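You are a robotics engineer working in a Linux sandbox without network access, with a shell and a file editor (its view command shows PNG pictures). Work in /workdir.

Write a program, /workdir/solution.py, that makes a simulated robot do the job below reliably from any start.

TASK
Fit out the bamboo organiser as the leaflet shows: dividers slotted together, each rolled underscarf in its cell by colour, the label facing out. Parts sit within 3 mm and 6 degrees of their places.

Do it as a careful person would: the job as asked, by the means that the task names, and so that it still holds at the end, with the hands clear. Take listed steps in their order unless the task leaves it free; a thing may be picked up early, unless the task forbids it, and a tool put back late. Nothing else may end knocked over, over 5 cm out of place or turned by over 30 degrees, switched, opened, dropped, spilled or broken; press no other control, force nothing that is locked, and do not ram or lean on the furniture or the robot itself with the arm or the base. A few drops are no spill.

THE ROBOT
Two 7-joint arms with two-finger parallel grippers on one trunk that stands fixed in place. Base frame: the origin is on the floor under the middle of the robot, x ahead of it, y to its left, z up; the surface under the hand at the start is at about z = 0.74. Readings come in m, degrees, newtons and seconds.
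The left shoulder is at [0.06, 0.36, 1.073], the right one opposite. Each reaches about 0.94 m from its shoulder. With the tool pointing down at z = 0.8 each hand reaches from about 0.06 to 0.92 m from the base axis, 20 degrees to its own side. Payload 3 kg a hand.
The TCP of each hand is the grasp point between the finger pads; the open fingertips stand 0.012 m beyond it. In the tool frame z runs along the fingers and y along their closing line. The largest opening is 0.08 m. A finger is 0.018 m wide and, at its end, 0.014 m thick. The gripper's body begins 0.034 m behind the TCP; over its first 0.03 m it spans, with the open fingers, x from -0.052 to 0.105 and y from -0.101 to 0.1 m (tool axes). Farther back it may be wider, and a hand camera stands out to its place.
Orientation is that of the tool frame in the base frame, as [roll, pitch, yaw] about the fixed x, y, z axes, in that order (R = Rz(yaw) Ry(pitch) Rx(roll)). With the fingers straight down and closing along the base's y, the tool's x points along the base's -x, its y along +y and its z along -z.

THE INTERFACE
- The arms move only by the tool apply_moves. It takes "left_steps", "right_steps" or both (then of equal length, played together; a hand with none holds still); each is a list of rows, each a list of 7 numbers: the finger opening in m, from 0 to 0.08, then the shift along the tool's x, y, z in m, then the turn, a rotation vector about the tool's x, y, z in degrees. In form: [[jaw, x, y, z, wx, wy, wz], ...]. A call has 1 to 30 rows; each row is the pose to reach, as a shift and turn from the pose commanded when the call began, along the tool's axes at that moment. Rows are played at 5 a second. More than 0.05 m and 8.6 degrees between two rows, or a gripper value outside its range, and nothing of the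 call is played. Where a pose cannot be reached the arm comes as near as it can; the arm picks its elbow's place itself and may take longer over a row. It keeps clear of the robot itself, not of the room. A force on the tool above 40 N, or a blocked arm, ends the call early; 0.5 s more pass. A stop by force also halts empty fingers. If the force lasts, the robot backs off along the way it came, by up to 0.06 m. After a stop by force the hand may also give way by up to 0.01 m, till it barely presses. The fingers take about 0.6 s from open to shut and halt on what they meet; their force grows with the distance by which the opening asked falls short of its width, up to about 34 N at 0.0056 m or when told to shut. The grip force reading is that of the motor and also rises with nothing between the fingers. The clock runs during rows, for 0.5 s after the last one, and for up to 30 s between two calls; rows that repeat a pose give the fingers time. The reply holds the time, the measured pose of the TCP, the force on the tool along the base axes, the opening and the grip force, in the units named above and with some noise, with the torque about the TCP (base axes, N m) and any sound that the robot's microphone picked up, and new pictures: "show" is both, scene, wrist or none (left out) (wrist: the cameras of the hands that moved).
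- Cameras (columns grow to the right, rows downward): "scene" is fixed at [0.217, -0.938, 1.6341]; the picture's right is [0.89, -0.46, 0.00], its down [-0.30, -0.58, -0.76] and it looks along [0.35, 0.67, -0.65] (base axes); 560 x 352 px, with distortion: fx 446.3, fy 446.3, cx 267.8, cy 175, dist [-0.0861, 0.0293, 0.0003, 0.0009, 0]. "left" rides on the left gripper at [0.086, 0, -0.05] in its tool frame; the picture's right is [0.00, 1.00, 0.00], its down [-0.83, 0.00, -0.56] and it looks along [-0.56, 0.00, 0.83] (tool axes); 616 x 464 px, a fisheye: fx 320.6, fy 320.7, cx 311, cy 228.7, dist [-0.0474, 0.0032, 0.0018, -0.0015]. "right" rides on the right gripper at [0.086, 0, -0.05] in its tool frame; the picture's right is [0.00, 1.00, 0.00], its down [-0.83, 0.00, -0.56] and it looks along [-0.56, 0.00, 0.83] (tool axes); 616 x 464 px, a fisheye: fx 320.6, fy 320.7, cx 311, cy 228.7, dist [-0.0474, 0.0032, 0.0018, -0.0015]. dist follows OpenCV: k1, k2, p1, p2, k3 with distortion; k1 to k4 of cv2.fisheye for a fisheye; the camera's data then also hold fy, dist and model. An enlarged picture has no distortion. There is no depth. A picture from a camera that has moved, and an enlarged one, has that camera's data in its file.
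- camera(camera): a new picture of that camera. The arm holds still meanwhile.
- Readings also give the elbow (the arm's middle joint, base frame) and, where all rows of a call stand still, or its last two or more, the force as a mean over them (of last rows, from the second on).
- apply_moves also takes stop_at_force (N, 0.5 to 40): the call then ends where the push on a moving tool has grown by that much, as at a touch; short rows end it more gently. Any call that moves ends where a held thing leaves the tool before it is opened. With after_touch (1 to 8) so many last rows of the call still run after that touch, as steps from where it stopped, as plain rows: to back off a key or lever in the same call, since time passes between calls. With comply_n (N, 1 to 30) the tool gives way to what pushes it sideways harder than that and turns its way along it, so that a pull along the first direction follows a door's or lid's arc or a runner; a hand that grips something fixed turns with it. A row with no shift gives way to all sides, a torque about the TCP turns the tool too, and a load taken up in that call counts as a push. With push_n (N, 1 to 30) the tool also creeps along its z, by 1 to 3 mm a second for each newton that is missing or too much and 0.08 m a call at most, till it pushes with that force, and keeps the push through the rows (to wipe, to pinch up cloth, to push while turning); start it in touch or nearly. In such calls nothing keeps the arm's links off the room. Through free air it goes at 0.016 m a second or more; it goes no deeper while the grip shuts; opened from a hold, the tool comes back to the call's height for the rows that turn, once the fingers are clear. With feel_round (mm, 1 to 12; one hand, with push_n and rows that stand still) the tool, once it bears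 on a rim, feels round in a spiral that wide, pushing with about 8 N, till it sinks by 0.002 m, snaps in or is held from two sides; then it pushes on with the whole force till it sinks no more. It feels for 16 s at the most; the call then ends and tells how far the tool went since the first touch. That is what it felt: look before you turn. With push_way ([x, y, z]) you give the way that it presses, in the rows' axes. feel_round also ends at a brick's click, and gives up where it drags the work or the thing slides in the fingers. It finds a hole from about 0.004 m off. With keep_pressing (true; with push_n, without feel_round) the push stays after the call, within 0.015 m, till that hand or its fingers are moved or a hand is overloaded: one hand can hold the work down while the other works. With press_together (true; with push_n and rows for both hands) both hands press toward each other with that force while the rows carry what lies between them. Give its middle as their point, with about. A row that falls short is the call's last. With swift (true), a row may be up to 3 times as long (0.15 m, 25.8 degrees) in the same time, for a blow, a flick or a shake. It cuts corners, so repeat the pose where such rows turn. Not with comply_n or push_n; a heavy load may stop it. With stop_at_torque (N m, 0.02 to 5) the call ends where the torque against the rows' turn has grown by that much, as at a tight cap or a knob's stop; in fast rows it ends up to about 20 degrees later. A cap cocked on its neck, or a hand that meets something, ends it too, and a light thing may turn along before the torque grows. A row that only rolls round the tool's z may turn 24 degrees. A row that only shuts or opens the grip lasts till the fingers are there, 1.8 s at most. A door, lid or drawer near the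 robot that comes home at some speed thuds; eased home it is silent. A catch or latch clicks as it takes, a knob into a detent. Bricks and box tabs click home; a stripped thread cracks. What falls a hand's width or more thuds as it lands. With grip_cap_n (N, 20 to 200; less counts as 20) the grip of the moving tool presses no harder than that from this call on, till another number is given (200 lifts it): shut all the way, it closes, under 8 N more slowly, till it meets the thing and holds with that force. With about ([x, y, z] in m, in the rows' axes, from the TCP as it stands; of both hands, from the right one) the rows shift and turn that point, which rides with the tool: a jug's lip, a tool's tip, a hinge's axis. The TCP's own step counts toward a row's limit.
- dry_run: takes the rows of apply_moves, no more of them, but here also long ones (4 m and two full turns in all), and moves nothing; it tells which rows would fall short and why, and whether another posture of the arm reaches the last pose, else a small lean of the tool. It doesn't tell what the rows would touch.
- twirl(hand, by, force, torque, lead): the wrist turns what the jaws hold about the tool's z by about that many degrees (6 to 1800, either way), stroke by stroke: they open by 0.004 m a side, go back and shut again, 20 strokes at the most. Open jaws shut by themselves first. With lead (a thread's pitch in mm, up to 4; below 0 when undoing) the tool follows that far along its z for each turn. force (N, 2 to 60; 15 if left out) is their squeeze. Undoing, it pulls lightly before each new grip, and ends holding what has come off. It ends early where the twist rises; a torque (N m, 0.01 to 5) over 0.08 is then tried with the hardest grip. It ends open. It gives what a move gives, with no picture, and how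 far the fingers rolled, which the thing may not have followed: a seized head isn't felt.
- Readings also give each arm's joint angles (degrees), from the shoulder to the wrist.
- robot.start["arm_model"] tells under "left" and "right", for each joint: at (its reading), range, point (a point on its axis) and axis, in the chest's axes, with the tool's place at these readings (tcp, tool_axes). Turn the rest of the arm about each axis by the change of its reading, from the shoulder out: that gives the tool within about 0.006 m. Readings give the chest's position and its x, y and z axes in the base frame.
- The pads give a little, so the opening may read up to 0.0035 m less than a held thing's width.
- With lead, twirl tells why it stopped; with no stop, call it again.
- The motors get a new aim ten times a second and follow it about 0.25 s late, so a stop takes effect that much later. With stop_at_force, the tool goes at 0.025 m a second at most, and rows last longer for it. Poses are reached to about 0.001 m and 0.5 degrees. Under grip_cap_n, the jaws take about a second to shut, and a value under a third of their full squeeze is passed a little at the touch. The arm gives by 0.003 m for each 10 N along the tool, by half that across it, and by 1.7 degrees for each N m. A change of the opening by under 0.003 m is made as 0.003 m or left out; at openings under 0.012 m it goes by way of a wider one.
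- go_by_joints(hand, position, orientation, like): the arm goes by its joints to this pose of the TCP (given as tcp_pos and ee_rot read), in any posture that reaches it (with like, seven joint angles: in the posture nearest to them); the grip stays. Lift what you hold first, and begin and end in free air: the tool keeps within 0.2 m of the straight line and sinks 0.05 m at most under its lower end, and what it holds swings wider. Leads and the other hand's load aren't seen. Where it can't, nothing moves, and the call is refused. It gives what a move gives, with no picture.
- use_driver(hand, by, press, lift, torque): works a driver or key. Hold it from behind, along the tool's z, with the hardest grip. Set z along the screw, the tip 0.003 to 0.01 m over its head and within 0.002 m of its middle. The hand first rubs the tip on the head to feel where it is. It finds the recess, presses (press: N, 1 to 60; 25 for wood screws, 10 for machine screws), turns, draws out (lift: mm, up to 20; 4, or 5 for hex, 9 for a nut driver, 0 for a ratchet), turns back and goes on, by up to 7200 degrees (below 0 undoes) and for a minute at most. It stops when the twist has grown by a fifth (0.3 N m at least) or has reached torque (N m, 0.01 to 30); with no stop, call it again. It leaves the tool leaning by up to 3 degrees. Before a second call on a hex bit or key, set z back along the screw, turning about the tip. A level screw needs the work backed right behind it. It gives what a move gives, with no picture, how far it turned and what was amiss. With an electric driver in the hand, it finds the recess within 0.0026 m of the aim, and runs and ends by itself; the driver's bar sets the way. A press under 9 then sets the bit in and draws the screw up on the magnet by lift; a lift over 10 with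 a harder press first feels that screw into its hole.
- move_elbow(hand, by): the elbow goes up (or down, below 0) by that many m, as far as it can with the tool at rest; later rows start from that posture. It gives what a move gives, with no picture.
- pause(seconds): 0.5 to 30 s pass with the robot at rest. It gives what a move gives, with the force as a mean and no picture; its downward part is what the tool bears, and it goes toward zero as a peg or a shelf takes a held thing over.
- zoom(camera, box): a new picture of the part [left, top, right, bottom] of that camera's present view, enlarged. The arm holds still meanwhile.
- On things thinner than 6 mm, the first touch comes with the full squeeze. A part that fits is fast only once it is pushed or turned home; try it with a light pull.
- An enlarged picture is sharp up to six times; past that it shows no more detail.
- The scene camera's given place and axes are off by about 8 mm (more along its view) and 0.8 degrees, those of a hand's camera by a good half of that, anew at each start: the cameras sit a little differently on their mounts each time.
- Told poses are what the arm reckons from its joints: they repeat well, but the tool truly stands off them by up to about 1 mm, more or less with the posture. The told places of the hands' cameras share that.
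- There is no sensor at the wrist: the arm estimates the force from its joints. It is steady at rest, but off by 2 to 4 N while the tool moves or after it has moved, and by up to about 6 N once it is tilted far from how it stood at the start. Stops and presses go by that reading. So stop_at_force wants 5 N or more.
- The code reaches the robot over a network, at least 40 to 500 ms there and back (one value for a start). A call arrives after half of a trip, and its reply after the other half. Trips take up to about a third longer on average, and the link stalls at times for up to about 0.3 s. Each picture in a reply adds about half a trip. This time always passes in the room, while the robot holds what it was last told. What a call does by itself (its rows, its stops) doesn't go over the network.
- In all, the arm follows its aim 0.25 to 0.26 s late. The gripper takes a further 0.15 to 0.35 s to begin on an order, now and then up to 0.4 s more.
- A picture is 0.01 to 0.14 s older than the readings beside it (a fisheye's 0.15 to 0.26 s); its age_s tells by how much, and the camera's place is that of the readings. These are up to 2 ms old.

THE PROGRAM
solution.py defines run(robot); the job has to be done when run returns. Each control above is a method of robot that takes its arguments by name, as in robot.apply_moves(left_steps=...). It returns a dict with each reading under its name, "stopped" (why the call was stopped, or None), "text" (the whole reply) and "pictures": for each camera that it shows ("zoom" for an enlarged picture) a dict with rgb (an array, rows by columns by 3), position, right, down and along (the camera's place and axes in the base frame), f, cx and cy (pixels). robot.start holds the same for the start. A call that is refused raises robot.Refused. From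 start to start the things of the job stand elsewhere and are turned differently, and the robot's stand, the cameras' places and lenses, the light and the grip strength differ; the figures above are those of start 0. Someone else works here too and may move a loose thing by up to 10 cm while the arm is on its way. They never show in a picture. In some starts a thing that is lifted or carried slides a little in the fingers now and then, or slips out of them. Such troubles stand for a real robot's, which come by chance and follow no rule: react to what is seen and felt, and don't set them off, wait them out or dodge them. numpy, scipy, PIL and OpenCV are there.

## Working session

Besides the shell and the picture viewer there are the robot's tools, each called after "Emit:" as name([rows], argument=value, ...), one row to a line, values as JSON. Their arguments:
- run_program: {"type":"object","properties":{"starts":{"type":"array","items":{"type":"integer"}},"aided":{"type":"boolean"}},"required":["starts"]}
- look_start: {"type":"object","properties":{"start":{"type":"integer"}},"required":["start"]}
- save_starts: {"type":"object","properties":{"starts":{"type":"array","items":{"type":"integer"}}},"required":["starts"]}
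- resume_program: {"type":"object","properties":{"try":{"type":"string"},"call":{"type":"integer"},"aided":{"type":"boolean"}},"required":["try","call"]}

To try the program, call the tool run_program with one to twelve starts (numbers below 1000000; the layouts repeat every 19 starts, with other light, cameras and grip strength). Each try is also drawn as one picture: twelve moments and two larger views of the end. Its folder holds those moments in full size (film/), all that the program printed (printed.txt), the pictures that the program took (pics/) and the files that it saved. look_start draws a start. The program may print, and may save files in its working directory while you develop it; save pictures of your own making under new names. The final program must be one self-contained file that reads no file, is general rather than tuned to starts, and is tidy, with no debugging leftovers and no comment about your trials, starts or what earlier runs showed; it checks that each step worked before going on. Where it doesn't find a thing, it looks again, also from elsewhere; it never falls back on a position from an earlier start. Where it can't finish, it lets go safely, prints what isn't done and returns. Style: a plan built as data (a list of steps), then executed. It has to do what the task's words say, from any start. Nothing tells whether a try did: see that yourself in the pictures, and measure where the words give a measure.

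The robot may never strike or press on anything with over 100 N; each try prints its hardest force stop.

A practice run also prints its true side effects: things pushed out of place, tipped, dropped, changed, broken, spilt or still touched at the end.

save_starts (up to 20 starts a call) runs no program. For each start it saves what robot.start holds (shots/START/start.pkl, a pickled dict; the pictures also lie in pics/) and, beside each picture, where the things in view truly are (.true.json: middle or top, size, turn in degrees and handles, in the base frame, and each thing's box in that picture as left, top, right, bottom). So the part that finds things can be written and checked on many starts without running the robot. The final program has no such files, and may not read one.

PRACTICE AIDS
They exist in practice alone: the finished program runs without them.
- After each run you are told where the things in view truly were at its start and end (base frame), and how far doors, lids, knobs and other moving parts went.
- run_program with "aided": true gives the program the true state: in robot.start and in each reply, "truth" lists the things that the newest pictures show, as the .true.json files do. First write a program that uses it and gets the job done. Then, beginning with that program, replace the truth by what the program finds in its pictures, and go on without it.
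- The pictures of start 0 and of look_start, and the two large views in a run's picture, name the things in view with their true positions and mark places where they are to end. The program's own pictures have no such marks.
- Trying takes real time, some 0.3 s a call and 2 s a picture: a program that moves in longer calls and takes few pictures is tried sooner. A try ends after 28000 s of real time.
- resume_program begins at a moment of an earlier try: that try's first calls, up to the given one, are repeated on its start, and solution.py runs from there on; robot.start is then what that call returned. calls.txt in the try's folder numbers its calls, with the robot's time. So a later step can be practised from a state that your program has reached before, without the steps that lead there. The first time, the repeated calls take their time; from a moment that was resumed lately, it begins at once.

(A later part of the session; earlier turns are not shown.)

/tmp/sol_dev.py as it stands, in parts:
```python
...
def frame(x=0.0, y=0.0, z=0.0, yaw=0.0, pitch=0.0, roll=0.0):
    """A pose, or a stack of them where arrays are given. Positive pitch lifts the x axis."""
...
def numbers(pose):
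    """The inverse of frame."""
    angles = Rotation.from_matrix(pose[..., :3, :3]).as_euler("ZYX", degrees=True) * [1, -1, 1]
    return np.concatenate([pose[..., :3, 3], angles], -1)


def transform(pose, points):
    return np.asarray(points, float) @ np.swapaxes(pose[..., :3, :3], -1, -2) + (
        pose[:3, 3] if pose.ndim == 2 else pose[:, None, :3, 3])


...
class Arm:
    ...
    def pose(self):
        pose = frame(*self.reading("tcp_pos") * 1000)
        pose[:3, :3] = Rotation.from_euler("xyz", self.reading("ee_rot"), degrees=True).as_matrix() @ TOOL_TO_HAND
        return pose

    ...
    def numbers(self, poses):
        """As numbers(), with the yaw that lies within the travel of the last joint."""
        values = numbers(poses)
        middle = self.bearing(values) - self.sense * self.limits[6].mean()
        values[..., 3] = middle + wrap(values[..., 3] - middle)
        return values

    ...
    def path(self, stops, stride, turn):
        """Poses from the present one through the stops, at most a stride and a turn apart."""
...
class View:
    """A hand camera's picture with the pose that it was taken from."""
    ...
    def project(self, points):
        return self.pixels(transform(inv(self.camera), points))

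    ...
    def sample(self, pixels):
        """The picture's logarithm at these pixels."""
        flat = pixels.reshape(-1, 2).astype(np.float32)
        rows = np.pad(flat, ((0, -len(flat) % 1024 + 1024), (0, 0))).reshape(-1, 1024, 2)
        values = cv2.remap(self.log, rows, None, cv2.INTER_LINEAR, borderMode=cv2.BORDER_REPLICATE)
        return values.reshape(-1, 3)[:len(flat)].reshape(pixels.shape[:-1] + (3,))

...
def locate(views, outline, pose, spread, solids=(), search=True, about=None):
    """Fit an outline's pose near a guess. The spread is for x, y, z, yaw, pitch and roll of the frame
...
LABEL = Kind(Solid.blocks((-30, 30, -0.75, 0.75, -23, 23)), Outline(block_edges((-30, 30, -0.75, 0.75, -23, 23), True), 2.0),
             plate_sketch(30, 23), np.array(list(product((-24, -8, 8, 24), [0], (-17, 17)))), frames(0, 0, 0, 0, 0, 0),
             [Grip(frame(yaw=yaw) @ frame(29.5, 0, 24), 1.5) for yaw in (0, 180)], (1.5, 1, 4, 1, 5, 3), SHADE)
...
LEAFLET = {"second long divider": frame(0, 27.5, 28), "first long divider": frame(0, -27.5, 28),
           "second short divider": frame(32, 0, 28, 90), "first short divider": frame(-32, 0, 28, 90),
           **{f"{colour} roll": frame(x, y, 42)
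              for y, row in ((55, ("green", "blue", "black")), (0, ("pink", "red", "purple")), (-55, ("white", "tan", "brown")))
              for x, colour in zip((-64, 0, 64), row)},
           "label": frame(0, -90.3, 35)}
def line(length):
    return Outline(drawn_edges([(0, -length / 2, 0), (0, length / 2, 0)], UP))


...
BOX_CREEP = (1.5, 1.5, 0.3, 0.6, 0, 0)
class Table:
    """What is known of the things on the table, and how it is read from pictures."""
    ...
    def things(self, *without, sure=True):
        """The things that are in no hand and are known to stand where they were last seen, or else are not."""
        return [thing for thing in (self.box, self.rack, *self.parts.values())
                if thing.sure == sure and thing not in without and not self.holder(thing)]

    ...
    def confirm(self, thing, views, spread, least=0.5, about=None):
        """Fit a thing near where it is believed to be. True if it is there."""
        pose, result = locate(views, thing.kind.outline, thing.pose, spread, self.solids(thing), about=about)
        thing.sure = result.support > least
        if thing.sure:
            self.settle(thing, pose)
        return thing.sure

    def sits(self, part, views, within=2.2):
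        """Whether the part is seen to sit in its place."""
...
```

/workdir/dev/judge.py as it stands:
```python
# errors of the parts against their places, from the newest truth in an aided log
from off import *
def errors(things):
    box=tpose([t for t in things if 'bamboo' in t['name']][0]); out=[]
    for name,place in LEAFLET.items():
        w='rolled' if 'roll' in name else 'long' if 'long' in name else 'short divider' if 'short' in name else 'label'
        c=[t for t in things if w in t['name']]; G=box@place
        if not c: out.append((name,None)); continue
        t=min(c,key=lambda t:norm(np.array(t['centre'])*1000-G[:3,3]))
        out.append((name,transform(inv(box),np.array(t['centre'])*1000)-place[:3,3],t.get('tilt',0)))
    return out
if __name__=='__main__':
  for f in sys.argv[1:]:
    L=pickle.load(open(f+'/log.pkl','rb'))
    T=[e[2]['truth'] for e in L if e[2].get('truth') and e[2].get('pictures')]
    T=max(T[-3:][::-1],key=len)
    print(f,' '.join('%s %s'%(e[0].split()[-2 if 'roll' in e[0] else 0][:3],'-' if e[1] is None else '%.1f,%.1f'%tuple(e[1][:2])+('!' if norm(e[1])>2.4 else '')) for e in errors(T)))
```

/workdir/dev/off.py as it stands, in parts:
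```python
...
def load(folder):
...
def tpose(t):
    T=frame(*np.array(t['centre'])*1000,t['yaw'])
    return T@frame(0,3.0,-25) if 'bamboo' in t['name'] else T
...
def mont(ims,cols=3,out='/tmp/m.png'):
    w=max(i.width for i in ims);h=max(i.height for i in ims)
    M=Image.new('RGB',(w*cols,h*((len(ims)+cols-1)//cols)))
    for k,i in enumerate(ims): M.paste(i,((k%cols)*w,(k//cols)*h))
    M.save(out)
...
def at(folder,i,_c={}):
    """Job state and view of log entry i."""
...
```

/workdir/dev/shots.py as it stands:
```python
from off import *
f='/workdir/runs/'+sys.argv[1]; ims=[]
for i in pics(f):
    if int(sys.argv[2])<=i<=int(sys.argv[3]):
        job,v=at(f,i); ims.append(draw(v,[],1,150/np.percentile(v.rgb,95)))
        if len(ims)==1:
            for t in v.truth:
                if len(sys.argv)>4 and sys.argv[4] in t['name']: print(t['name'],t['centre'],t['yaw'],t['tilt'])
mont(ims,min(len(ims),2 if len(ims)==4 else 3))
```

```bash
cd /workdir/dev; python judge.py ../runs/036*; grep -v "cand" ../runs/036_start111/notes.txt | cut -c1-200 | head -40; python trace.py 036_start111 268 290; python shots.py 036_start111 270 290
```

```text
../runs/036_start102 sec 0.2,-0.1 fir -0.2,0.2 sec -0.1,0.0 fir -0.0,1.0 gre 0.0,0.7 blu -0.9,-1.4 bla -1.2,-0.5 pin -1.2,-0.2 red 0.5,0.1 pur -0.7,-0.1 whi -1.8,1.1 tan -0.9,0.2 bro 0.0,-0.6 lab 0.8,-0.7
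../runs/036_start105 sec 0.3,-0.8 fir 0.2,-0.8 sec -0.1,-0.5 fir 0.3,-0.1 gre 0.2,-1.7 blu -0.6,-1.1 bla -1.0,-1.4 pin 0.7,-0.5 red -0.3,-2.1 pur 0.2,-2.1 whi -0.3,-0.8 tan -1.1,-0.2 bro -0.2,-1.1 lab 0.9,-1.2
../runs/036_start111 sec 0.2,-0.5 fir 0.2,-0.1 sec -0.3,0.4 fir 0.2,0.3 gre -0.5,-0.9 blu -1.5,-1.7 bla -1.1,0.3 pin -0.4,-2.7! red -1.4,1.0 pur -0.1,0.3 whi -1.2,-1.9 tan -0.8,-2.1 bro -1.8,-0.6 lab -0.5,-0.4!
#49 check second long divider 0.65 351 [-0.1 -0.3  2.   0.   0.1  0. ]
#66 check first long divider 0.59 344 [ 0.  -0.6  1.6  0.1  0.2 -0. ]
#83 check second short divider 0.68 209 [ 0.   0.2 -0.  -0.  -0.1  0. ]
#100 check first short divider 0.67 209 [ 0.1 -0.5  0.3  0.   0.1 -0. ]
#112 check green roll 0.66 55 [-1.2 -0.   0.  -0.  -0.   0. ]
#124 check blue roll 0.61 55 [-1.3 -0.8  0.   0.  -0.   0. ]
#136 check black roll 0.67 43 [-1.6  0.7  0.  -0.  -0.   0. ]
#150 check pink roll 0.7 41 [-0.2 -1.7  0.   0.  -0.   0. ]
#163 check red roll 0.71 52 [-0.9  1.2  0.   0.  -0.   0. ]
#186 check purple roll 0.61 56 [-0.2  1.3  0.  -0.  -0.   0. ]
#199 check white roll 0.68 60 [-1.5 -1.2  0.  -0.  -0.   0. ]
#211 check tan roll 0.67 45 [-0.2 -1.5  0.  -0.  -0.   0. ]
#225 check brown roll 0.65 54 [-1.7  0.9  0.  -0.  -0.   0. ]
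#288 check label 0.47 225 [-0.3  0.1 10.2  0.1  1.1 -0.3]
#297 check label 0.27 213 [-0.5 -0.1 -6.5 -0.2  4.4  0.1]
#305 check label 0.38 251 [ 0.7  1.3 -4.3 -0.5  0.4 -4.8]
#313 check label 0.0 0 [-1.7  0.9 -7.9  0.3  0.9 -3. ]
#321 check label 0.21 51 [ 0.   0.2 -4.8  0.1 -4.2 -0.6]
#321 found label [716.1  71.3 792.6  78.4  44.8 -90. ] True
#330 check label 0.43 387 [-1.3  0.5 10.1 -0.4 13.2 -2.4]
#336 check label 0.38 274 [-0.7  0.6  8.3  0.1 11.9 -2.6]
#345 check label 0.0 0 [-1.7  0.7 -9.1  0.8  1.6 -1.3]
#353 check label 0.0 0 [-2.7  0.7 -7.7 -0.4  2.5 -1.5]
#353 found label [ 740.3   62.6  785.7  128.8   41.6 -122.6] True
#362 check label 0.4 380 [-0.3  0.9  6.5  1.1  7.  -4.4]
#368 check label 0.41 278 [-0.9 -0.1  9.5  0.1 13.3 -0.2]
#377 check label 0.0 0 [-2.6  0.6 -7.4  0.5 -0.4 -4.3]
#385 check label 0.0 0 [-1.4  0.8 -8.1 -0.4 -0.1 -2.5]
#385 found label [ 735.3   68.4  788.   126.8   44.4 -116.7] True
#394 check label 0.4 406 [-1.7  0.5  9.8  0.1 14.3 -2.6]
#400 check label 0.41 278 [-0.7 -0.   9.7 -0.  13.1 -1. ]
#409 check label 0.0 0 [-2.   1.1 -7.6 -0.1  0.1 -3.6]
#417 check label 0.27 70 [-0.5  0.1 -4.   0.  -1.4 -0.3]
#417 found label [ 739.2   61.3  783.2  124.6   43.7 -119.1] True
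#426 check label 0.44 408 [-1.9  0.5 10.5  0.3 14.4 -2.5]
#432 check label 0.44 278 [-1.1  0.2  9.6 -0.1 13.1 -0.1]
#441 check label 0.0 0 [-2.   1.  -7.3  0.6 -1.4 -3.4]
#449 check label 0.22 81 [-0.6  0.2 -6.5  0.1 -1.3 -0.8]
#449 found label [ 737.1   66.2  785.7  124.3   44.7 -118.4] True
268 l  5G part [  3.9 -89.6  58.9   0.1  -7.1  -0.1] inhand [-31.9  -1.  -20.6  -6.2] F[ 0.6 -4.  -0.4] w1.2
269 l 14G part [  1.8 -89.6  50.   -0.   -0.2  -0.2] inhand [-31.9  -1.  -20.6  -6.2] F[-1.3 -4.7  2. ] w1.2
270 l  1  part [  1.6 -89.5  49.8   0.1  -0.1  -0.2] inhand [-31.9  -1.  -20.6  -6.2] F[ 2.  -4.5  1.7] w1.2
      true inhand [-31.1  -0.4 -21. ] tilt 0 true box [ 1.2  1.3 -0.5  0.2]
271 l 11  part [  1.5 -89.  113.7  -0.   -0.1   0. ] inhand [-31.9  -1.  -20.6  -6.2] F[ 0.  -1.2 -0.7] w1.2
272 l  1  part [  1.5 -89.  113.5  -0.   -0.1   0. ] inhand [-31.9  -1.  -20.6  -6.2] F[-0.1 -1.1 -0.7] w1.2
      true inhand [-31.4   0.4 -20.7] tilt 1 true box [ 1.7  2.2 -0.5  0.2]
273 l  3  part [  0.4 -84.4  95.6   0.    0.3  -0.1] inhand [-33.8  -0.9 -12.7 -12.1] F[ 1.2 -1.7  0.3] w1.2
274 l 18G part [  0.5 -84.8  82.    0.1  -0.3   0. ] inhand [-33.8  -0.9 -12.7 -12.1] F[ 0.2 -1.4  0.9] w1.2 STOP row 11): the force on t
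275 l  1  part [  0.4 -85.1  73.4   0.1  -0.2   0. ] inhand [-35.6  -1.  -21.3 -12.1] F[ 0.2 -1.5  1.1] w1.2
      true inhand [-31.6  -0.2 -20. ] tilt 4 true box [ 1.4  1.4 -0.5 -0.2]
276 l  4  part [ -0.8 -91.5  79.3  -0.4  -6.7   0.2] inhand [-35.6  -1.  -21.3 -12.1] F[-0.6 -1.2  2. ] w1.2
277 l 18G part [  0.1 -89.8  59.    0.1  -7.2  -0.2] inhand [-35.6  -1.  -21.3 -12.1] F[ 1.6 -3.1  2.3] w1.2
278 l  5G part [  5.  -89.7  59.1   0.2  -6.9  -0.1] inhand [-35.6  -1.  -21.3 -12.1] F[ 0.2 -4.4  0.8] w1.2
279 l 14G part [  2.5 -89.9  54.5   0.    0.3   0.1] inhand [-35.6  -1.  -21.3 -12.1] F[ 0.2 -1.5  9.9] w1.2
280 l  1  part [  2.5 -90.   54.5   0.    0.3   0.1] inhand [-35.6  -1.  -21.3 -12.1] F[ 0.4 -1.7  9.8] w1.2
      true inhand [-31.2   0.3 -20.3] tilt 4 true box [ 1.2  1.4 -0.5 -0. ]
281 l  1  hand [757. 102. 824.  26.  12.   1.] F[ 0.4 -0.6  0.6] w12.1
282 l  5  hand [746.  97. 865.  26.  12.   1.] F[-0.3 -1.4  0.1] w12.1
283 l  1  hand [746.  97. 866.  26.  12.   1.] F[-0.3 -1.6  0.2] w12.1
284 l  0  hand [746.  98. 866.  26.  12.   1.] F[ 0.  -1.7 -0.6] w12.1
285 l 15  hand [735.  94. 874. -87.  10.   0.] F[-0.5 -0.7 -0.5] w12.1
286 l  0  hand [735.  93. 875. -86.  10.   0.] F[-0.3 -1.2 -0.6] w12.1
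287 l 17  hand [723.  92. 884. 146.   8.  -0.] F[-0.4  0.4 -0.8] w12.1
288 l  1  hand [723.  92. 884. 146.   8.   0.] F[-0.3  0.5 -0.7] w12.1
289 l  2  hand [723.  91. 900. 146.   8.   0.] F[-0.6 -1.   0. ] w12.1
290 l 27  hand [743.  83. 932. -22.  -6.   0.] F[-1.2 -2.1 -0.4] w12.1
```

View /tmp/m.png

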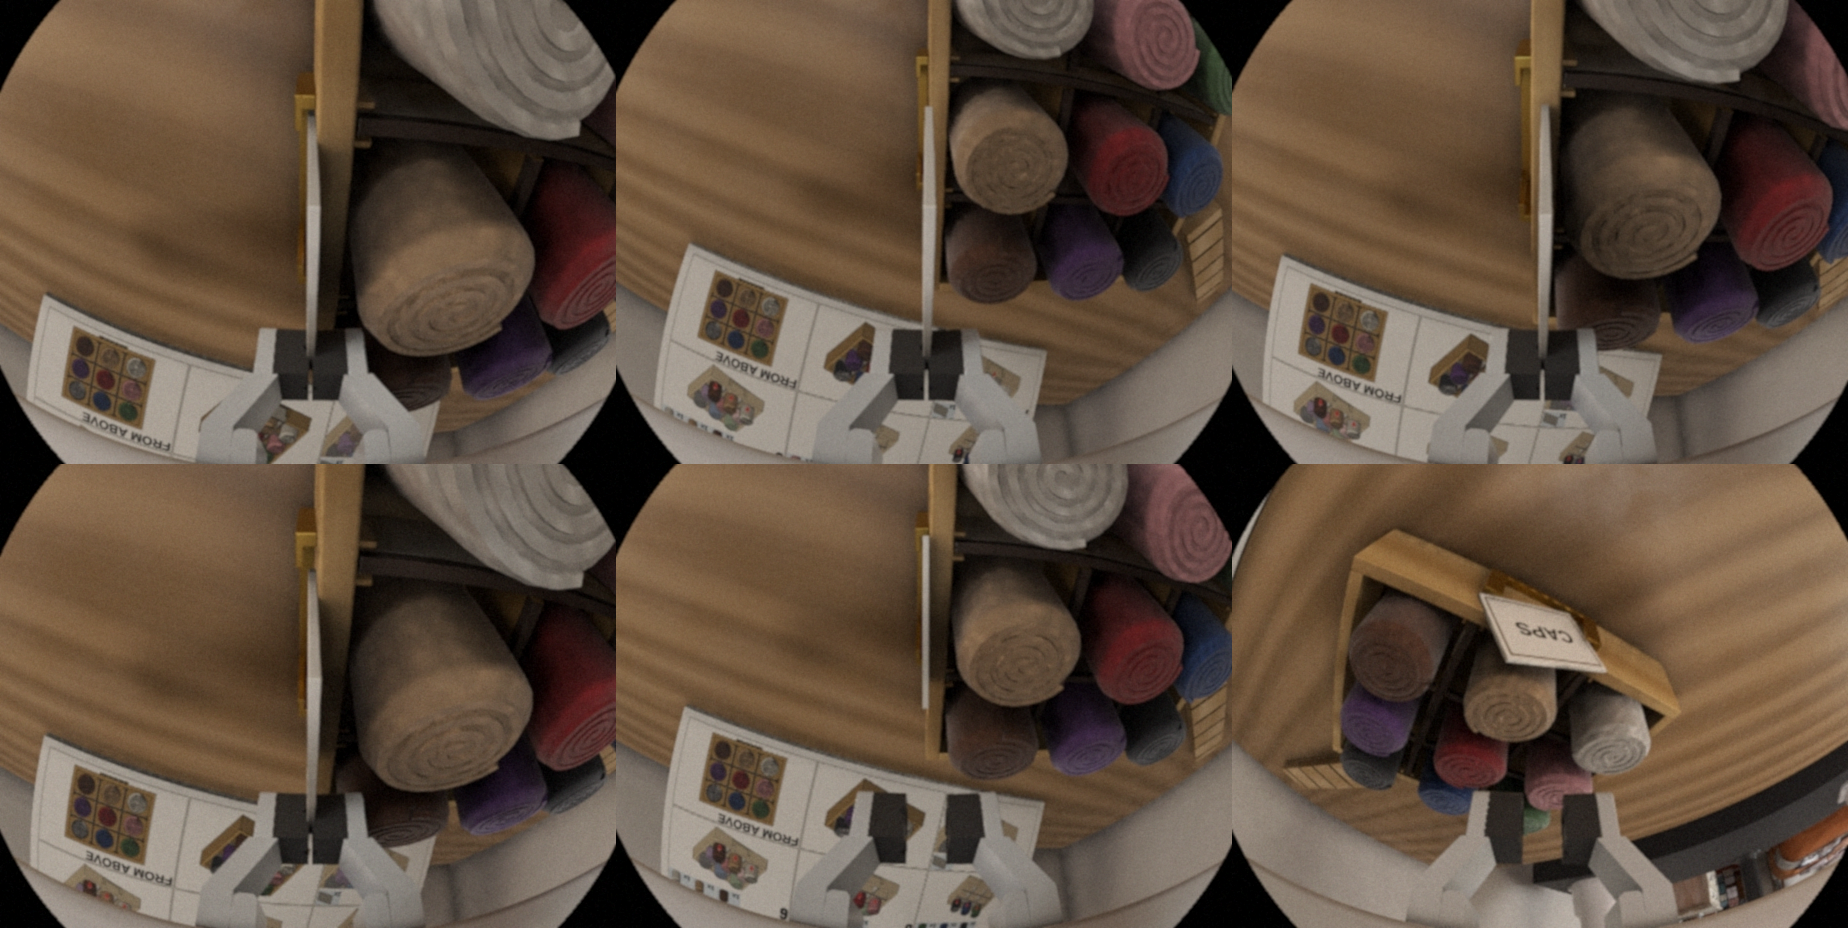

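```bash
cd /workdir/dev; python trace.py 036_start111 230 267 | cut -c1-140; python judge.py ../runs/01[3-5]* 2>&1 | grep -o "^[^ ]*\| [a-z]* [^ ]*!" | tr '\n' ' ' | sed 's/..\/runs\///g'
```

```text
230 l  8  part [ 79.8 185.3 114.5 -43.7  -0.    0. ] inhand [-29.    0.  -23.9   0.2] F[ 1.1 -0.9 -0.9] w1.2
231 l 11  part [ -1.3 -89.8 116.7  -0.4   0.1  -0.2] inhand [-29.    0.  -23.9   0.2] F[-1.1 -0.5 -0.1] w1.2
232 l  1  part [ -1.  -89.5 116.4  -0.5   0.2  -0.3] inhand [-29.    0.  -23.9   0.2] F[-1.1 -0.3 -0.2] w1.2
      true inhand [-29.5  -0.1 -24.5] tilt 0 true box [ 0.   1.  -0.2 -0.3]
233 l  3  part [  0.4 -85.   95.4   0.4  -0.1   0.1] inhand [-29.    0.  -23.9   0.2] F[-0.1  0.2  0.8] w1.2
234 l 18G part [  0.3 -85.9  72.9   0.3  -0.2   0.2] inhand [-29.    0.  -23.9   0.2] F[0.8 0.4 0.2] w1.2 STOP row 17): the force on t
235 l  1  part [  1.  -85.5  73.1   0.3  -0.2   0.1] inhand [-29.    0.  -23.7   0.2] F[ 0.3 -0.1 -0.6] w1.2
      true inhand [-29.1   1.  -24.1] tilt 1 true box [ 0.2  0.7 -0.3 -0.5]
236 l  5  part [ -0.5 -91.6  80.7  -0.3  -7.1  -0.2] inhand [-29.    0.  -23.7   0.2] F[-0.4 -0.1 -1. ] w1.2
237 l 18G part [  0.2 -89.6  58.6   0.1  -6.8  -0. ] inhand [-29.    0.  -23.7   0.2] F[-1.2 -1.7 -0.3] w1.2
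238 l  5G part [  3.9 -89.3  57.8   0.1  -7.   -0. ] inhand [-29.    0.  -23.7   0.2] F[-2.2 -2.8 -0.9] w1.2
239 l 14G part [  1.8 -89.2  49.2  -0.2  -0.3  -0. ] inhand [-29.    0.  -23.7   0.2] F[ 0.8 -1.5 -0.1] w1.2
240 l  1  part [  1.7 -89.4  49.4  -0.2  -0.3  -0. ] inhand [-29.    0.  -23.7   0.2] F[ 0.8 -1.4 -0.2] w1.2
      true inhand [-29.5   0.4 -24.5] tilt 0 true box [ 1.6  1.3 -0.3 -0.4]
241 l 11  part [  1.7 -89.7 114.6  -0.2  -0.3  -0. ] inhand [-29.    0.  -23.7   0.2] F[-0.2  0.7  0.2] w1.2
242 l  1  part [  1.5 -89.5 114.9  -0.2  -0.3  -0. ] inhand [-29.    0.  -23.7   0.2] F[-0.2  0.2  0.1] w1.2
      true inhand [-29.4   0.6 -24. ] tilt 0 true box [ 1.6  1.3 -0.3 -0.4]
243 l  4  part [  0.2 -84.6  95.7  -0.    0.1   0.2] inhand [-31.4  -0.9 -16.5  -6.2] F[-0.7 -1.4  0.6] w1.2
244 l 18G part [  0.9 -85.1  77.1   0.1  -0.2   0.1] inhand [-31.4  -0.9 -16.5  -6.2] F[ 1.  -0.3 -0.4] w1.2 STOP row 14): the force on t
245 l  1  part [  0.6 -84.9  73.1  -0.   -0.1   0.1] inhand [-31.8  -1.  -20.4  -6.2] F[ 1.5 -0.4 -0.8] w1.2
      true inhand [-31.    0.4 -21. ] tilt 1 true box [ 2.   1.3 -0.4 -0.6]
246 l  5  part [  0.3 -92.7  81.3   0.1  -6.9  -0.1] inhand [-31.8  -1.  -20.4  -6.2] F[ 0.4 -2.6  0.7] w1.2
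247 l 19G part [ -0.6 -89.8  57.5   0.1  -6.9  -0.1] inhand [-31.8  -1.  -20.4  -6.2] F[ 0.6 -2.9  0.6] w1.2
248 l  6G part [  3.7 -89.1  58.3  -0.5  -7.1  -0.4] inhand [-31.8  -1.  -20.4  -6.2] F[-0.9 -4.8  1. ] w1.2
249 l 14G part [  2.  -89.6  50.2   0.4  -0.1   0.2] inhand [-31.8  -1.  -20.4  -6.2] F[-2.4 -3.2  1.6] w1.2
250 l  1  part [  2.  -89.6  49.8   0.3   0.    0.2] inhand [-31.8  -1.  -20.4  -6.2] F[-1.6 -2.9  1.3] w1.2
      true inhand [-31.1   0.3 -20.7] tilt 0 true box [ 1.9  1.5 -0.4  0.6]
251 l 11  part [  2.2 -89.  114.1   0.3   0.    0.3] inhand [-31.8  -1.  -20.4  -6.2] F[ 0.  -0.8  0.6] w1.2
252 l  1  part [  2.2 -89.  114.    0.3   0.    0.3] inhand [-31.8  -1.  -20.4  -6.2] F[ 0.  -0.9  0.5] w1.2
      true inhand [-30.9   0.6 -20.9] tilt 1 true box [ 1.9  1.5 -0.4  0.6]
253 l  3  part [  0.2 -85.1  95.4   0.1   0.    0.3] inhand [-31.8  -0.9 -20.4  -6.2] F[ 0.7 -2.2  1.1] w1.2
254 l 18G part [  0.  -85.6  73.5   0.1  -0.2  -0.3] inhand [-31.8  -0.9 -20.4  -6.2] F[ 0.1 -1.5  2.6] w1.2 STOP row 16): the force on t
255 l  1  part [  0.1 -85.6  73.    0.1  -0.1  -0.4] inhand [-31.9  -0.9 -20.8  -6.2] F[-0.2 -1.5  2.7] w1.2
      true inhand [-31.2   0.2 -21.3] tilt 0 true box [ 1.5  0.3 -0.4  0.2]
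256 l  5  part [ -0.4 -90.7  80.1  -0.3  -7.1   0.1] inhand [-31.9  -0.9 -20.8  -6.2] F[-1.4 -1.3 -0.1] w1.2
257 l 18G part [  0.  -90.   58.7   0.1  -7.1   0. ] inhand [-31.9  -0.9 -20.8  -6.2] F[ 0.7 -2.6  0.5] w1.2
258 l  6G part [  4.1 -89.9  58.2   0.   -7.3   0. ] inhand [-31.9  -0.9 -20.8  -6.2] F[-2.  -4.6  0.5] w1.2
259 l 14G part [  2.2 -89.5  49.4   0.    0.3  -0.1] inhand [-31.9  -0.9 -20.8  -6.2] F[-0.7 -2.9  1.3] w1.2
260 l  1  part [  2.2 -89.5  49.1  -0.1   0.4  -0.1] inhand [-31.9  -0.9 -20.8  -6.2] F[-0.7 -2.3  1. ] w1.2
      true inhand [-31.   -0.2 -21.5] tilt 0 true box [ 1.8  1.4 -0.4  0.3]
261 l 11  part [  1.8 -89.  114.4  -0.1   0.4   0. ] inhand [-31.9  -0.9 -20.8  -6.2] F[-0.1 -1.5 -0.6] w1.2
262 l  1  part [  2.  -88.9 114.1  -0.1   0.4   0. ] inhand [-31.9  -0.9 -20.8  -6.2] F[-0.1 -1.6 -0.5] w1.2
      true inhand [-31.1   0.6 -20.5] tilt 1 true box [ 1.8  1.4 -0.4  0.3]
263 l  3  part [  0.1 -84.7  95.   -0.1   0.   -0.3] inhand [-31.9  -1.  -20.8  -6.2] F[-1.2 -2.2  0.9] w1.2
264 l 18G part [  0.6 -85.3  72.8  -0.1   0.   -0.2] inhand [-31.9  -1.  -20.8  -6.2] F[ 0.1 -0.7  1.9] w1.2 STOP row 16): the force on t
265 l  1  part [  0.6 -85.3  73.   -0.1   0.   -0.3] inhand [-31.9  -1.  -20.6  -6.2] F[ 0.1 -0.7  1.7] w1.2
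      true inhand [-31.4  -0.  -21.1] tilt 1 true box [ 1.4  1.  -0.5 -0.1]
266 l  5  part [ -1.  -91.6  79.9   0.1  -7.    0.2] inhand [-31.9  -1.  -20.6  -6.2] F[-1.3 -0.3 -0.3] w1.2
267 l 18G part [  0.5 -90.   58.6   0.1  -7.    0.1] inhand [-31.9  -1.  -20.6  -6.2] F[ 0.8 -1.3  0.3] w1.2
013_start0  tan -0.9,54.9! 013_start2 013_start3 013_start4  bla -1.7,1.7! 014_start1  red -1.0,54.4! 014_start10 014_start11 014_start5 014_start6 014_start7  fir -10.9,-0.7!  gre -6.7,-1.4!  blu -8.1,-0.6!  bla -3.7,2.2!  pin -6.3,0.0!  red -8.7,0.7!  pur -6.8,-0.0!  whi -6.0,1.4!  tan -8.0,0.1!  bro -6.9,-1.7!  lab 0.8,-0.7! 014_start8 014_start9  lab -2.4,0.2! 015_start1 015_start12 015_start13  lab -2.0,-28.1! 015_start14  sec -1.2,0.9!  bla 2.6,1.1! 015_start15  bro 1.2,-2.5! 015_start16  pur 0.7,54.4! 015_start17 015_start18  fir -12.0,-17.3!  sec 4.5,-4.6!  fir 0.4,0.2!  blu 2.7,1.8!  pur 5.1,0.4!  whi 1.4,53.4!  tan 9.4,-0.2!  bro 4.5,3.0!  lab -3.2,-1.8! 015_start20 015_start22  bla 1.0,-56.0! 015_start7 015_start9 
```

```bash
cd /workdir/dev; cat > t61.py <<'E'
# error budget of roll placements (box frame, mm)
from off import *
rows=[]
for f in sys.argv[1:]:
    L=pickle.load(open(f+'/log.pkl','rb'))
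    for i in range(2,len(L)-3):
        st,nx=L[i][3],L[i+1][3]
        for s in('left','right'):
            h=st['arms'][s][4]
            if h and 'roll' in h[0] and nx['arms'][s][4] is None and not L[i][2].get('stopped')==0 and L[i][1].get('stop_at_force'):
                job,_=at(f,i); a=getattr(job,s); T=job.table; G=T.box.pose@LEAFLET[h[0]]
                reach=transform(inv(G),(a.pose@a.held.pose)[:3,3])
                if norm(reach[:2])>10: continue
                rel=a.pose; hold=a.held.pose
                j=max(k for k in range(i) if L[k][2].get('pictures')); jb,v=at(f,j)
                if not v.truth: continue
                P=v.hand@hold; t=min((t for t in v.truth if 'rolled' in t['name']),key=lambda t:norm(np.array(t['centre'])*1000-P[:3,3]))
                inh=G[:3,:3].T@(np.array(t['centre'])*1000-P[:3,3])
                tb=tpose([t for t in v.truth if 'bamboo' in t['name']][0]); boxerr=transform(inv(G),(tb@LEAFLET[h[0]])[:3,3])
                k=next(k for k in range(i+1,len(L)) if L[k][2].get('pictures')); tr=L[k][2]['truth']
                t=min((t for t in tr if 'rolled' in t['name']),key=lambda t:norm(np.array(t['centre'])*1000-G[:3,3]))
                tb2=tpose([t for t in tr if 'bamboo' in t['name']][0]); fin=transform(inv(tb2@LEAFLET[h[0]]),np.array(t['centre'])*1000)
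                j2,_=at(f,k+1); seen=transform(inv(j2.table.box.pose@LEAFLET[h[0]]),j2.table.parts[h[0]].pose[:3,3])
                H=(G[:3,:3].T@frame(yaw=numbers(rel)[3])[:3,:3])[:2,:2]
                rows.append((f[-12:],h[0],s,reach[:2],inh[:2],-boxerr[:2],fin[:2]-(reach+inh-boxerr)[:2],fin[:2],(seen-fin)[:2],H,numbers(rel)))
pickle.dump(rows,open('/tmp/rows.pkl','wb'))
for n,k in zip('reach inhand box rest final seen-final'.split(),range(3,9)):
    E=np.array([r[k] for r in rows]); Eh=np.array([r[k]@r[9] for r in rows]); m=norm(E,axis=1)<6
    print('%10s'%n,len(E),'box frame mean',E[m].mean(0),'sd',E[m].std(0),' hand frame mean',Eh[m].mean(0),'sd',Eh[m].std(0),'p95',np.percentile(norm(E,axis=1),95).round(2))
E
python -W ignore t61.py ../runs/01[345]_* ../runs/036*
```

```text
     reach 227 box frame mean [ 0.06 -0.03] sd [0.47 0.53]  hand frame mean [0.13 0.02] sd [0.48 0.52] p95 1.19
    inhand 227 box frame mean [0.04 0.1 ] sd [0.64 0.59]  hand frame mean [-0.22 -0.  ] sd [0.73 0.44] p95 1.54
       box 227 box frame mean [-0.19 -0.32] sd [0.63 0.58]  hand frame mean [-0.14 -0.07] sd [0.67 0.62] p95 1.93
      rest 227 box frame mean [0.04 0.02] sd [0.59 0.51]  hand frame mean [-0.08  0.08] sd [0.51 0.58] p95 1.28
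     final 227 box frame mean [-0.11 -0.23] sd [1.02 0.9 ]  hand frame mean [-0.35 -0.03] sd [1.   0.88] p95 2.44
seen-final 227 box frame mean [0.01 0.14] sd [0.75 0.69]  hand frame mean [-0.05  0.02] sd [0.79 0.66] p95 2.26
```

```bash
cd /workdir/dev; cat > t62.py <<'E'
# accuracy of the look after placing and of the final inspection
from off import *
C=[]
for f in sys.argv[1:]:
    L=pickle.load(open(f+'/log.pkl','rb'))
    idx=[i for i in range(1,len(L)) if L[i][3]['step']=='inspect the organiser' and L[i][2].get('pictures')][:4]
    if len(idx)<4: continue
    job,_=at(f,idx[0]); T=job.table; V=[]
    for i in idx:
        j,v=at(f,i); v.arm=getattr(job,v.arm.side); V.append(v)
    if not V[0].truth: continue
    C.append((f,{t.name:t.pose for t in T.things()},[dict(side=v.arm.side,mount=v.arm.mount,rgb=v.rgb,pic={k:x for k,x in L[v.i][2]['pictures'][v.arm.side].items()},hand=v.hand,width=v.width) for v in V],max((v.truth for v in V),key=len)))
    for c in C[-1][2]: c.pop('rgb')
pickle.dump(C,open('/tmp/insp.pkl','wb')); print(len(C))
E
python -W ignore t62.py ../runs/01[345]_* ../runs/036*; cat > t63.py <<'E'
from off import *
class A0: pass
def cases():
    for f,poses,vs,truth in pickle.load(open('/tmp/insp.pkl','rb')):
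        a=A0(); a.held=None; a.tint=np.zeros(3); T=Table([a]); V=[]
        for t in [T.box,T.rack,*T.parts.values()]:
            if t.name in poses: t.pose,t.sure=poses[t.name],True; t.home=T.box if t.name in LEAFLET else None
        for c in vs:
            a.pose,a.width,a.mount=c['hand'],c['width'],c['mount']; v=View(c['pic'],a); v.rgb=c['pic']['rgb']; V.append(v)
        yield f,T,V,truth
if __name__=='__main__':
    R=[];B=[]
    for f,T,V,truth in cases():
        tb=tpose([t for t in truth if 'bamboo' in t['name']][0]); T.confirm(T.box,V,BOX_CREEP); B.append(numbers(inv(tb)@T.box.pose)[:4])
        for r in T.rolls:
            G=tb@LEAFLET[r.name]; t=min((t for t in truth if 'rolled' in t['name']),key=lambda t:norm(np.array(t['centre'])*1000-G[:3,3]))
            true=transform(inv(G),np.array(t['centre'])*1000)[:2]
            if norm(true)>10: continue
            T.sits(r,V,9); seen=transform(inv(T.box.pose@LEAFLET[r.name]),r.pose[:3,3])[:2]
            R.append([*true,*(seen-true),*(seen-true)@frame(yaw=t['yaw']-numbers(tb)[3])[:2,:2],*LEAFLET[r.name][:2,3],len(B)])
    R=np.array(R); B=np.array(B); print(len(R),'box err',B.mean(0),B.std(0))
    print('seen-true box frame',R[:,2:4].mean(0),R[:,2:4].std(0),'roll frame',R[:,4:6].mean(0),R[:,4:6].std(0),'p95,max',np.percentile(norm(R[:,2:4],axis=1),[95,100]))
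    print('run means sd',np.std([R[R[:,8]==k,2:4].mean(0) for k in set(R[:,8])],0))
    print('true',np.sort(norm(R[:,:2],axis=1))[-12:])
    for y in(55,0,-55): print([R[(R[:,6]==x)&(R[:,7]==y),2:4].mean(0) for x in(-64,0,64)])
    print(truth[0])
E
python -W ignore t63.py
```

```text
2
18 box err [-0.02 -0.61  0.12 -0.21] [0.05 0.6  0.13 0.03]
seen-true box frame [0.03 0.41] [0.39 0.74] roll frame [ 0.36 -0.02] [0.65 0.56] p95,max [1.41 1.49]
run means sd [0.19 0.65]
true [0.94 1.08 1.15 1.22 1.26 1.31 1.67 1.72 1.72 2.06 2.08 2.13]
[array([-0.51,  0.5 ]), array([-0.17,  0.6 ]), array([0.13, 0.84])]
[array([0.09, 0.1 ]), array([-0.26,  0.21]), array([-0.11,  0.58])]
[array([ 0.68, -0.03]), array([0.2 , 0.05]), array([0.18, 0.84])]
{'name': 'bamboo organiser', 'centre': [0.738, 0.071, 0.765], 'size': [0.204, 0.182, 0.05], 'yaw': -19.0, 'tilt': 0, 'foot_top_z': [0.74, 0.79]}
```

```bash
cd /workdir/dev; cat > t64.py <<'E'
from off import *
def pose(r,s):
    P=frame(*np.array(r[s+'_tcp_pos'])*1000); P[:3,:3]=Rotation.from_euler('xyz',r[s+'_ee_rot'],degrees=True).as_matrix(); return P
R=[]
for f in sys.argv[1:]:
    L=pickle.load(open(f+'/log.pkl','rb')); cmd={s:pose(L[0][2],s) for s in('left','right')}; last={s:None for s in cmd}; age={s:0 for s in cmd}
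    for i,(n,kw,r,st) in enumerate(L[1:],1):
        if 'left_tcp_pos' not in r: continue
        if n=='go_by_joints':
            s=kw['hand']; P=frame(*np.array(kw['position'])*1000); P[:3,:3]=Rotation.from_euler('xyz',kw['orientation'],degrees=True).as_matrix(); cmd[s]=P; last[s]=None; age[s]=0; continue
        s='left' if 'left_steps' in kw else 'right'; row=np.array(kw[s+'_steps'][-1]); D=frame(*row[1:4]*1000); D[:3,:3]=Rotation.from_rotvec(row[4:],degrees=True).as_matrix()
        cmd[s]=cmd[s]@D; e=(pose(r,s)-cmd[s])[:3,3]; age[s]+=1
        if f==sys.argv[1] and 98<i<128: print(i,s[0],len(kw[s+'_steps']),(row[1:4]*1000).round(),e.round(1),bool(r['stopped']))
        if r['stopped']: cmd[s]=pose(r,s); last[s]=None; age[s]=0; continue
        if last[s] is not None: R.append([*last[s],*e,norm(row[1:4])*1000,age[s]])
        last[s]=e
R=np.array(R)
for lo,hi in((-1,.01),(.01,8),(8,30),(30,100),(100,999)):
    m=(R[:,6]>lo)&(R[:,6]<=hi)&(R[:,7]<7); a,b=R[m,:2].ravel(),R[m,3:5].ravel()
    print(lo,hi,m.sum(),'sd before %.2f after %.2f diff %.2f corr %.2f'%(a.std(),b.std(),(a-b).std(),np.corrcoef(a,b)[0,1]))
E
python -W ignore t64.py ../runs/036*
```

```text
99 l 1 [0. 0. 0.] [-0.6  0.5  0.1] False
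100 l 8 [-251. -101.   62.] [ 0.9 -0.1 -0.5] False
101 l 1 [0. 0. 0.] [ 0.3 -0.8  0.1] False
102 l 11 [ 1.  1. 51.] [ 0.3 -0.8 -0.8] False
103 l 1 [0. 0. 0.] [ 0.5 -0.7 -0.5] False
104 l 8 [  0.   0. -92.] [ 0.9 -0.1 -0.4] False
105 l 10 [113. 206.  -0.] [-0.6 -0.3 -0.8] False
106 l 1 [0. 0. 0.] [-0.4 -0.2 -0.7] False
107 l 1 [-1.  1.  2.] [-0.3  0.1 -0.4] False
108 l 28 [-0. -0. 83.] [ 0.  -0.3  2.3] False
109 l 1 [0. 0. 0.] [ 0.  -0.3  2.3] False
110 l 6 [ -0.   0. -50.] [-0.1  0.1 -0.2] False
111 l 1 [0. 0. 0.] [ 0.   0.1 -0.6] False
112 l 11 [ 226.  180. -324.] [-1.6 -0.8 -0.5] False
113 r 9 [-164.   81.  327.] [-1.6  0.6 -0. ] False
114 r 1 [0. 0. 0.] [-1.7  0.4 -0.2] False
115 r 11 [-2.  1. 50.] [-1.3  1.1  0.4] False
116 r 1 [0. 0. 0.] [-1.4  1.1  0.4] False
117 r 8 [  0.  -0. -92.] [-2.2  0.5  0.5] False
118 r 18 [-28. 434.  -1.] [-1.9  0.8  1.1] False
119 r 1 [0. 0. 0.] [-2.   0.6  1.2] False
120 r 1 [-0. -1.  4.] [-2.4  0.9  1.4] False
121 r 28 [ 0. -1. 83.] [-1.5  0.8  4.2] False
122 r 1 [0. 0. 0.] [-1.4  0.9  4.3] False
123 r 5 [  0.   0. -50.] [-1.5  1.3  0.5] False
124 r 1 [0. 0. 0.] [-1.5  1.4  0.9] False
125 r 9 [ 100. -357.    8.] [-1.1  2.   0.4] False
126 r 1 [0. 0. 0.] [-1.1  1.5  0.1] False
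127 r 10 [ 0.  0. 50.] [-1.8  1.6  0.1] False
-1 0.01 68 sd before 0.52 after 0.48 diff 0.25 corr 0.88
0.01 8 11 sd before 0.91 after 0.92 diff 0.97 corr 0.44
8 30 23 sd before 0.63 after 0.61 diff 0.61 corr 0.53
30 100 41 sd before 0.45 after 0.49 diff 0.33 corr 0.76
100 999 37 sd before 0.43 after 0.71 diff 0.73 corr 0.25
```

```bash
cd /workdir/dev; cat > t65.py <<'E'
from off import *
if not os.path.exists('/tmp/lab.pkl'):
    C=[]
    for f in sorted(glob.glob('/workdir/runs/01[3-9]*')+glob.glob('/workdir/runs/03[16]*')):
        if not os.path.exists(f+'/log.pkl'): continue
        L=pickle.load(open(f+'/log.pkl','rb'))
        for i,e in enumerate(L):
            if i and e[2].get('pictures') and e[2].get('truth') and any(a[4] and a[4][0]=='label' for a in e[3]['arms'].values()):
                job,v=at(f,i); a=v.arm
                if not a.held: continue
                t=[t for t in v.truth if 'label' in t['name']]
                if t: C.append((f[-12:],i,e[2]['pictures'][a.side],a.pose,a.width,a.mount,a.held.pose,t[0],job.table.box.pose))
    pickle.dump(C,open('/tmp/lab.pkl','wb'))
class A0: pass
C=pickle.load(open('/tmp/lab.pkl','rb')); out=[]
for f,i,pic,hand,w,mount,hold,t,box in C:
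    a=A0(); a.pose,a.width,a.mount=hand,w,mount; v=View(pic,a); h=(hand@hold)[2,3]-740
    if h>60 or '111' in f and i>241: continue
    res=[]
    for slide in(1,0):
        pose=hand@hold
        for spread in ((0.3, 1, 3*slide, 0.7, 5, 0.5), (0.3, 0.5, 2*slide, 0.4, 2, 0.3)):
            pose, result = locate([v], LABEL.outline, pose, spread, about=v.hand)
        ch=numbers(inv(hand)@pose@inv(hold)); res+=[ch[2],ch[4],result.support]
    out.append(res)
    if abs(res[1])>2.5 or abs(res[4])>2 or t['tilt']>2: print(f,i,np.round(res,2),'true tilt',t['tilt'],(transform(inv(hand),np.array(t['centre'])*1000)-hold[:3,3]).round(1))
out=np.array(out); print(len(out),out.mean(0),out.std(0))
E
python -W ignore t65.py
```

```text
s/013_start4 218 [-1.84 -2.32  0.36  0.   -8.87  0.5 ] true tilt 0 [1.5 0.3 0.1]
/014_start10 217 [ 0.78 -7.02  0.63 -0.   -6.73  0.55] true tilt 0 [-0.7  0.6  0.1]
/014_start11 210 [ 0.13 -7.71  0.57  0.   -5.73  0.59] true tilt 0 [ 0.8  0.3 -0.5]
s/014_start5 215 [ 1.08 -5.02  0.58 -0.   -6.71  0.54] true tilt 3 [ 0.2 -1.3  1.6]
s/014_start6 208 [ 0.12 -0.02  0.69  0.   -4.68  0.64] true tilt 0 [ 0.8  0.8 -0. ]
s/014_start7 281 [  0.83  -9.51   0.68  -0.   -10.14   0.66] true tilt 8 [-0.2  0.2  3.1]
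s/014_start8 210 [ 0.04 -0.61  0.62 -0.   -5.1   0.57] true tilt 0 [ 1.4 -0.2 -0.4]
s/014_start9 214 [-1.37 -3.58  0.51 -0.   -2.33  0.49] true tilt 6 [-5.6 -0.7  2.7]
s/015_start1 233 [-2.88 -3.2   0.35  0.   -5.11  0.43] true tilt 0 [-0.1 -0.4  0.5]
/015_start12 229 [ 0.36 -7.1   0.53  0.   -7.33  0.64] true tilt 1 [-0.3 -0.2  0. ]
/015_start14 378 [ 0.92 -2.45  0.58 -0.   -3.27  0.55] true tilt 1 [ 1.1 -0.2  0.7]
/015_start16 232 [ 1.32 -4.37  0.55 -0.   -4.83  0.53] true tilt 1 [ 1.8 -0.2  0.3]
/015_start17 214 [ 0.1  -4.7   0.68  0.   -4.84  0.69] true tilt 0 [ 0.4  0.7 -0.3]
/015_start20 250 [ 1.53 -0.16  0.78  0.   -6.8   0.59] true tilt 2 [-0.6  0.   1.1]
/015_start22 232 [ 1.36 -1.85  0.61  0.   -2.99  0.57] true tilt 1 [ 2.3 -0.5 -0.4]
s/015_start7 214 [ 0.78 -2.83  0.61  0.   -3.65  0.59] true tilt 1 [ 0.5 -0.4  0.1]
s/015_start9 213 [ 2.68  1.15  0.55  0.   -5.59  0.56] true tilt 1 [-0.3  0.1  0.1]
/016_start57 235 [ 3.81 -6.08  0.6  -0.   -7.77  0.72] true tilt 0 [-0.1  1.4 -0.3]
/018_start84 317 [-0.88 -9.44  0.46  0.   -9.83  0.51] true tilt 0 [-0.5  0.3 -0.5]
/018_start84 327 [-0.41 -7.93  0.49  0.   -8.05  0.6 ] true tilt 0 [-0.3  0.6 -0.7]
/018_start84 337 [ -0.64  -1.15   0.59   0.   -10.25   0.49] true tilt 1 [-0.3 -0.2  0.3]
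/031_start99 216 [-0.12 -5.4   0.66  0.   -5.47  0.67] true tilt 0 [ 0.3 -0.2 -0.6]
036_start111 240 [ 0.02 -7.79  0.54  0.01 -7.46  0.56] true tilt 0 [-0.6  0.4 -0.8]
32 [ 0.31 -3.18  0.57  0.   -4.63  0.57] [1.18 3.19 0.09 0.   3.21 0.07]
```

```bash
cd /workdir/dev; cat > t66.py <<'E'
from off import *
class A0: pass
C=pickle.load(open('/tmp/lab.pkl','rb')); out=[]; ims=[]
for f,i,pic,hand,w,mount,hold,t,box in C:
    a=A0(); a.pose,a.width,a.mount=hand,w,mount; v=View(pic,a); h=(hand@hold)[2,3]-740
    if '111' in f and i>241: continue
    pose,r=locate([v],LABEL.outline,hand@hold,(0,1,0,.5,0,0),about=hand)
    H=inv(hand)@pose; turns=np.arange(-12,22,.25)
    corner=min(transform(H,[[30,0,23],[-30,0,23]]),key=lambda p:p[0])
    P=transform(hand@frame(pitch=-turns),corner+np.array([[0,y,0] for y in np.arange(-3,3.1,.15)]))
    S=v.sample(v.project(P)); b=S[:,18:23].mean((1,2)); d=gaussian_filter1d(b,2,order=1); k=np.argmax(abs(d))
    out.append((h<60,turns[k],d[k],np.abs(d)[abs(turns-turns[k])>3].max()))
    if h<60 and len(ims)<64 or abs(turns[k])>2.5:
        im=Image.fromarray((np.exp(S)-8).clip(0,255).astype(np.uint8)).resize((82,272)); dd=ImageDraw.Draw(im); dd.line((0,96,12,96),fill='green'); dd.line((70,2*k,82,2*k),fill='red'); dd.text((0,0),f[-3:]+'\n%d\n%d\n%d'%(i,h,t['tilt']),fill='yellow'); ims.append(im)
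out=np.array(out); mont(ims,22)
for m in(0,1): print(m,(out[:,0]==m).sum(),np.sort(out[out[:,0]==m,1]),np.sort(out[out[:,0]==m,2]).round(3)[:12])
E
python -W ignore t66.py
```

```text
0 102 [-1.75 -1.   -0.75 -0.75 -0.5  -0.5  -0.5  -0.5  -0.5  -0.5  -0.5  -0.5  -0.5  -0.5  -0.25 -0.25 -0.25 -0.25  0.    0.    0.    0.    0.    0.    0.    0.    0.    0.25  0.25  0.25  0.25  0.25  0.25
  0.25  0.25  0.25  0.25  0.25  0.25  0.25  0.5   0.5   0.5   0.75  0.75  1.    1.    1.    1.    1.25  1.5   1.5   1.75  1.75  2.25  2.75  2.75  3.    3.25  4.5   4.75  4.75  5.    5.    5.5   5.5
  5.5   5.75  5.75  9.25 10.5  10.75 11.25 11.25 11.5  11.5  12.75 14.   14.25 14.75 15.   15.25 15.75 15.75 16.   16.5  16.75 17.5  17.5  17.75 18.25 18.75 20.5  20.5  20.75 21.   21.   21.   21.
 21.   21.25 21.25] [-0.2  -0.15 -0.15 -0.13 -0.12 -0.1  -0.08 -0.08 -0.07 -0.07 -0.07 -0.07]
1 32 [-1.25 -1.25 -1.   -0.5  -0.25 -0.25  0.    0.    0.    0.    0.    0.25  0.25  0.5   0.75  1.25  1.5   1.75  1.75  2.5   3.25  5.75  8.25  9.25  9.5  12.   15.   16.   16.5  17.75 20.5  20.75] [-0.15 -0.08 -0.07 -0.05 -0.04 -0.04 -0.04 -0.04 -0.04 -0.03 -0.02  0.01]
```

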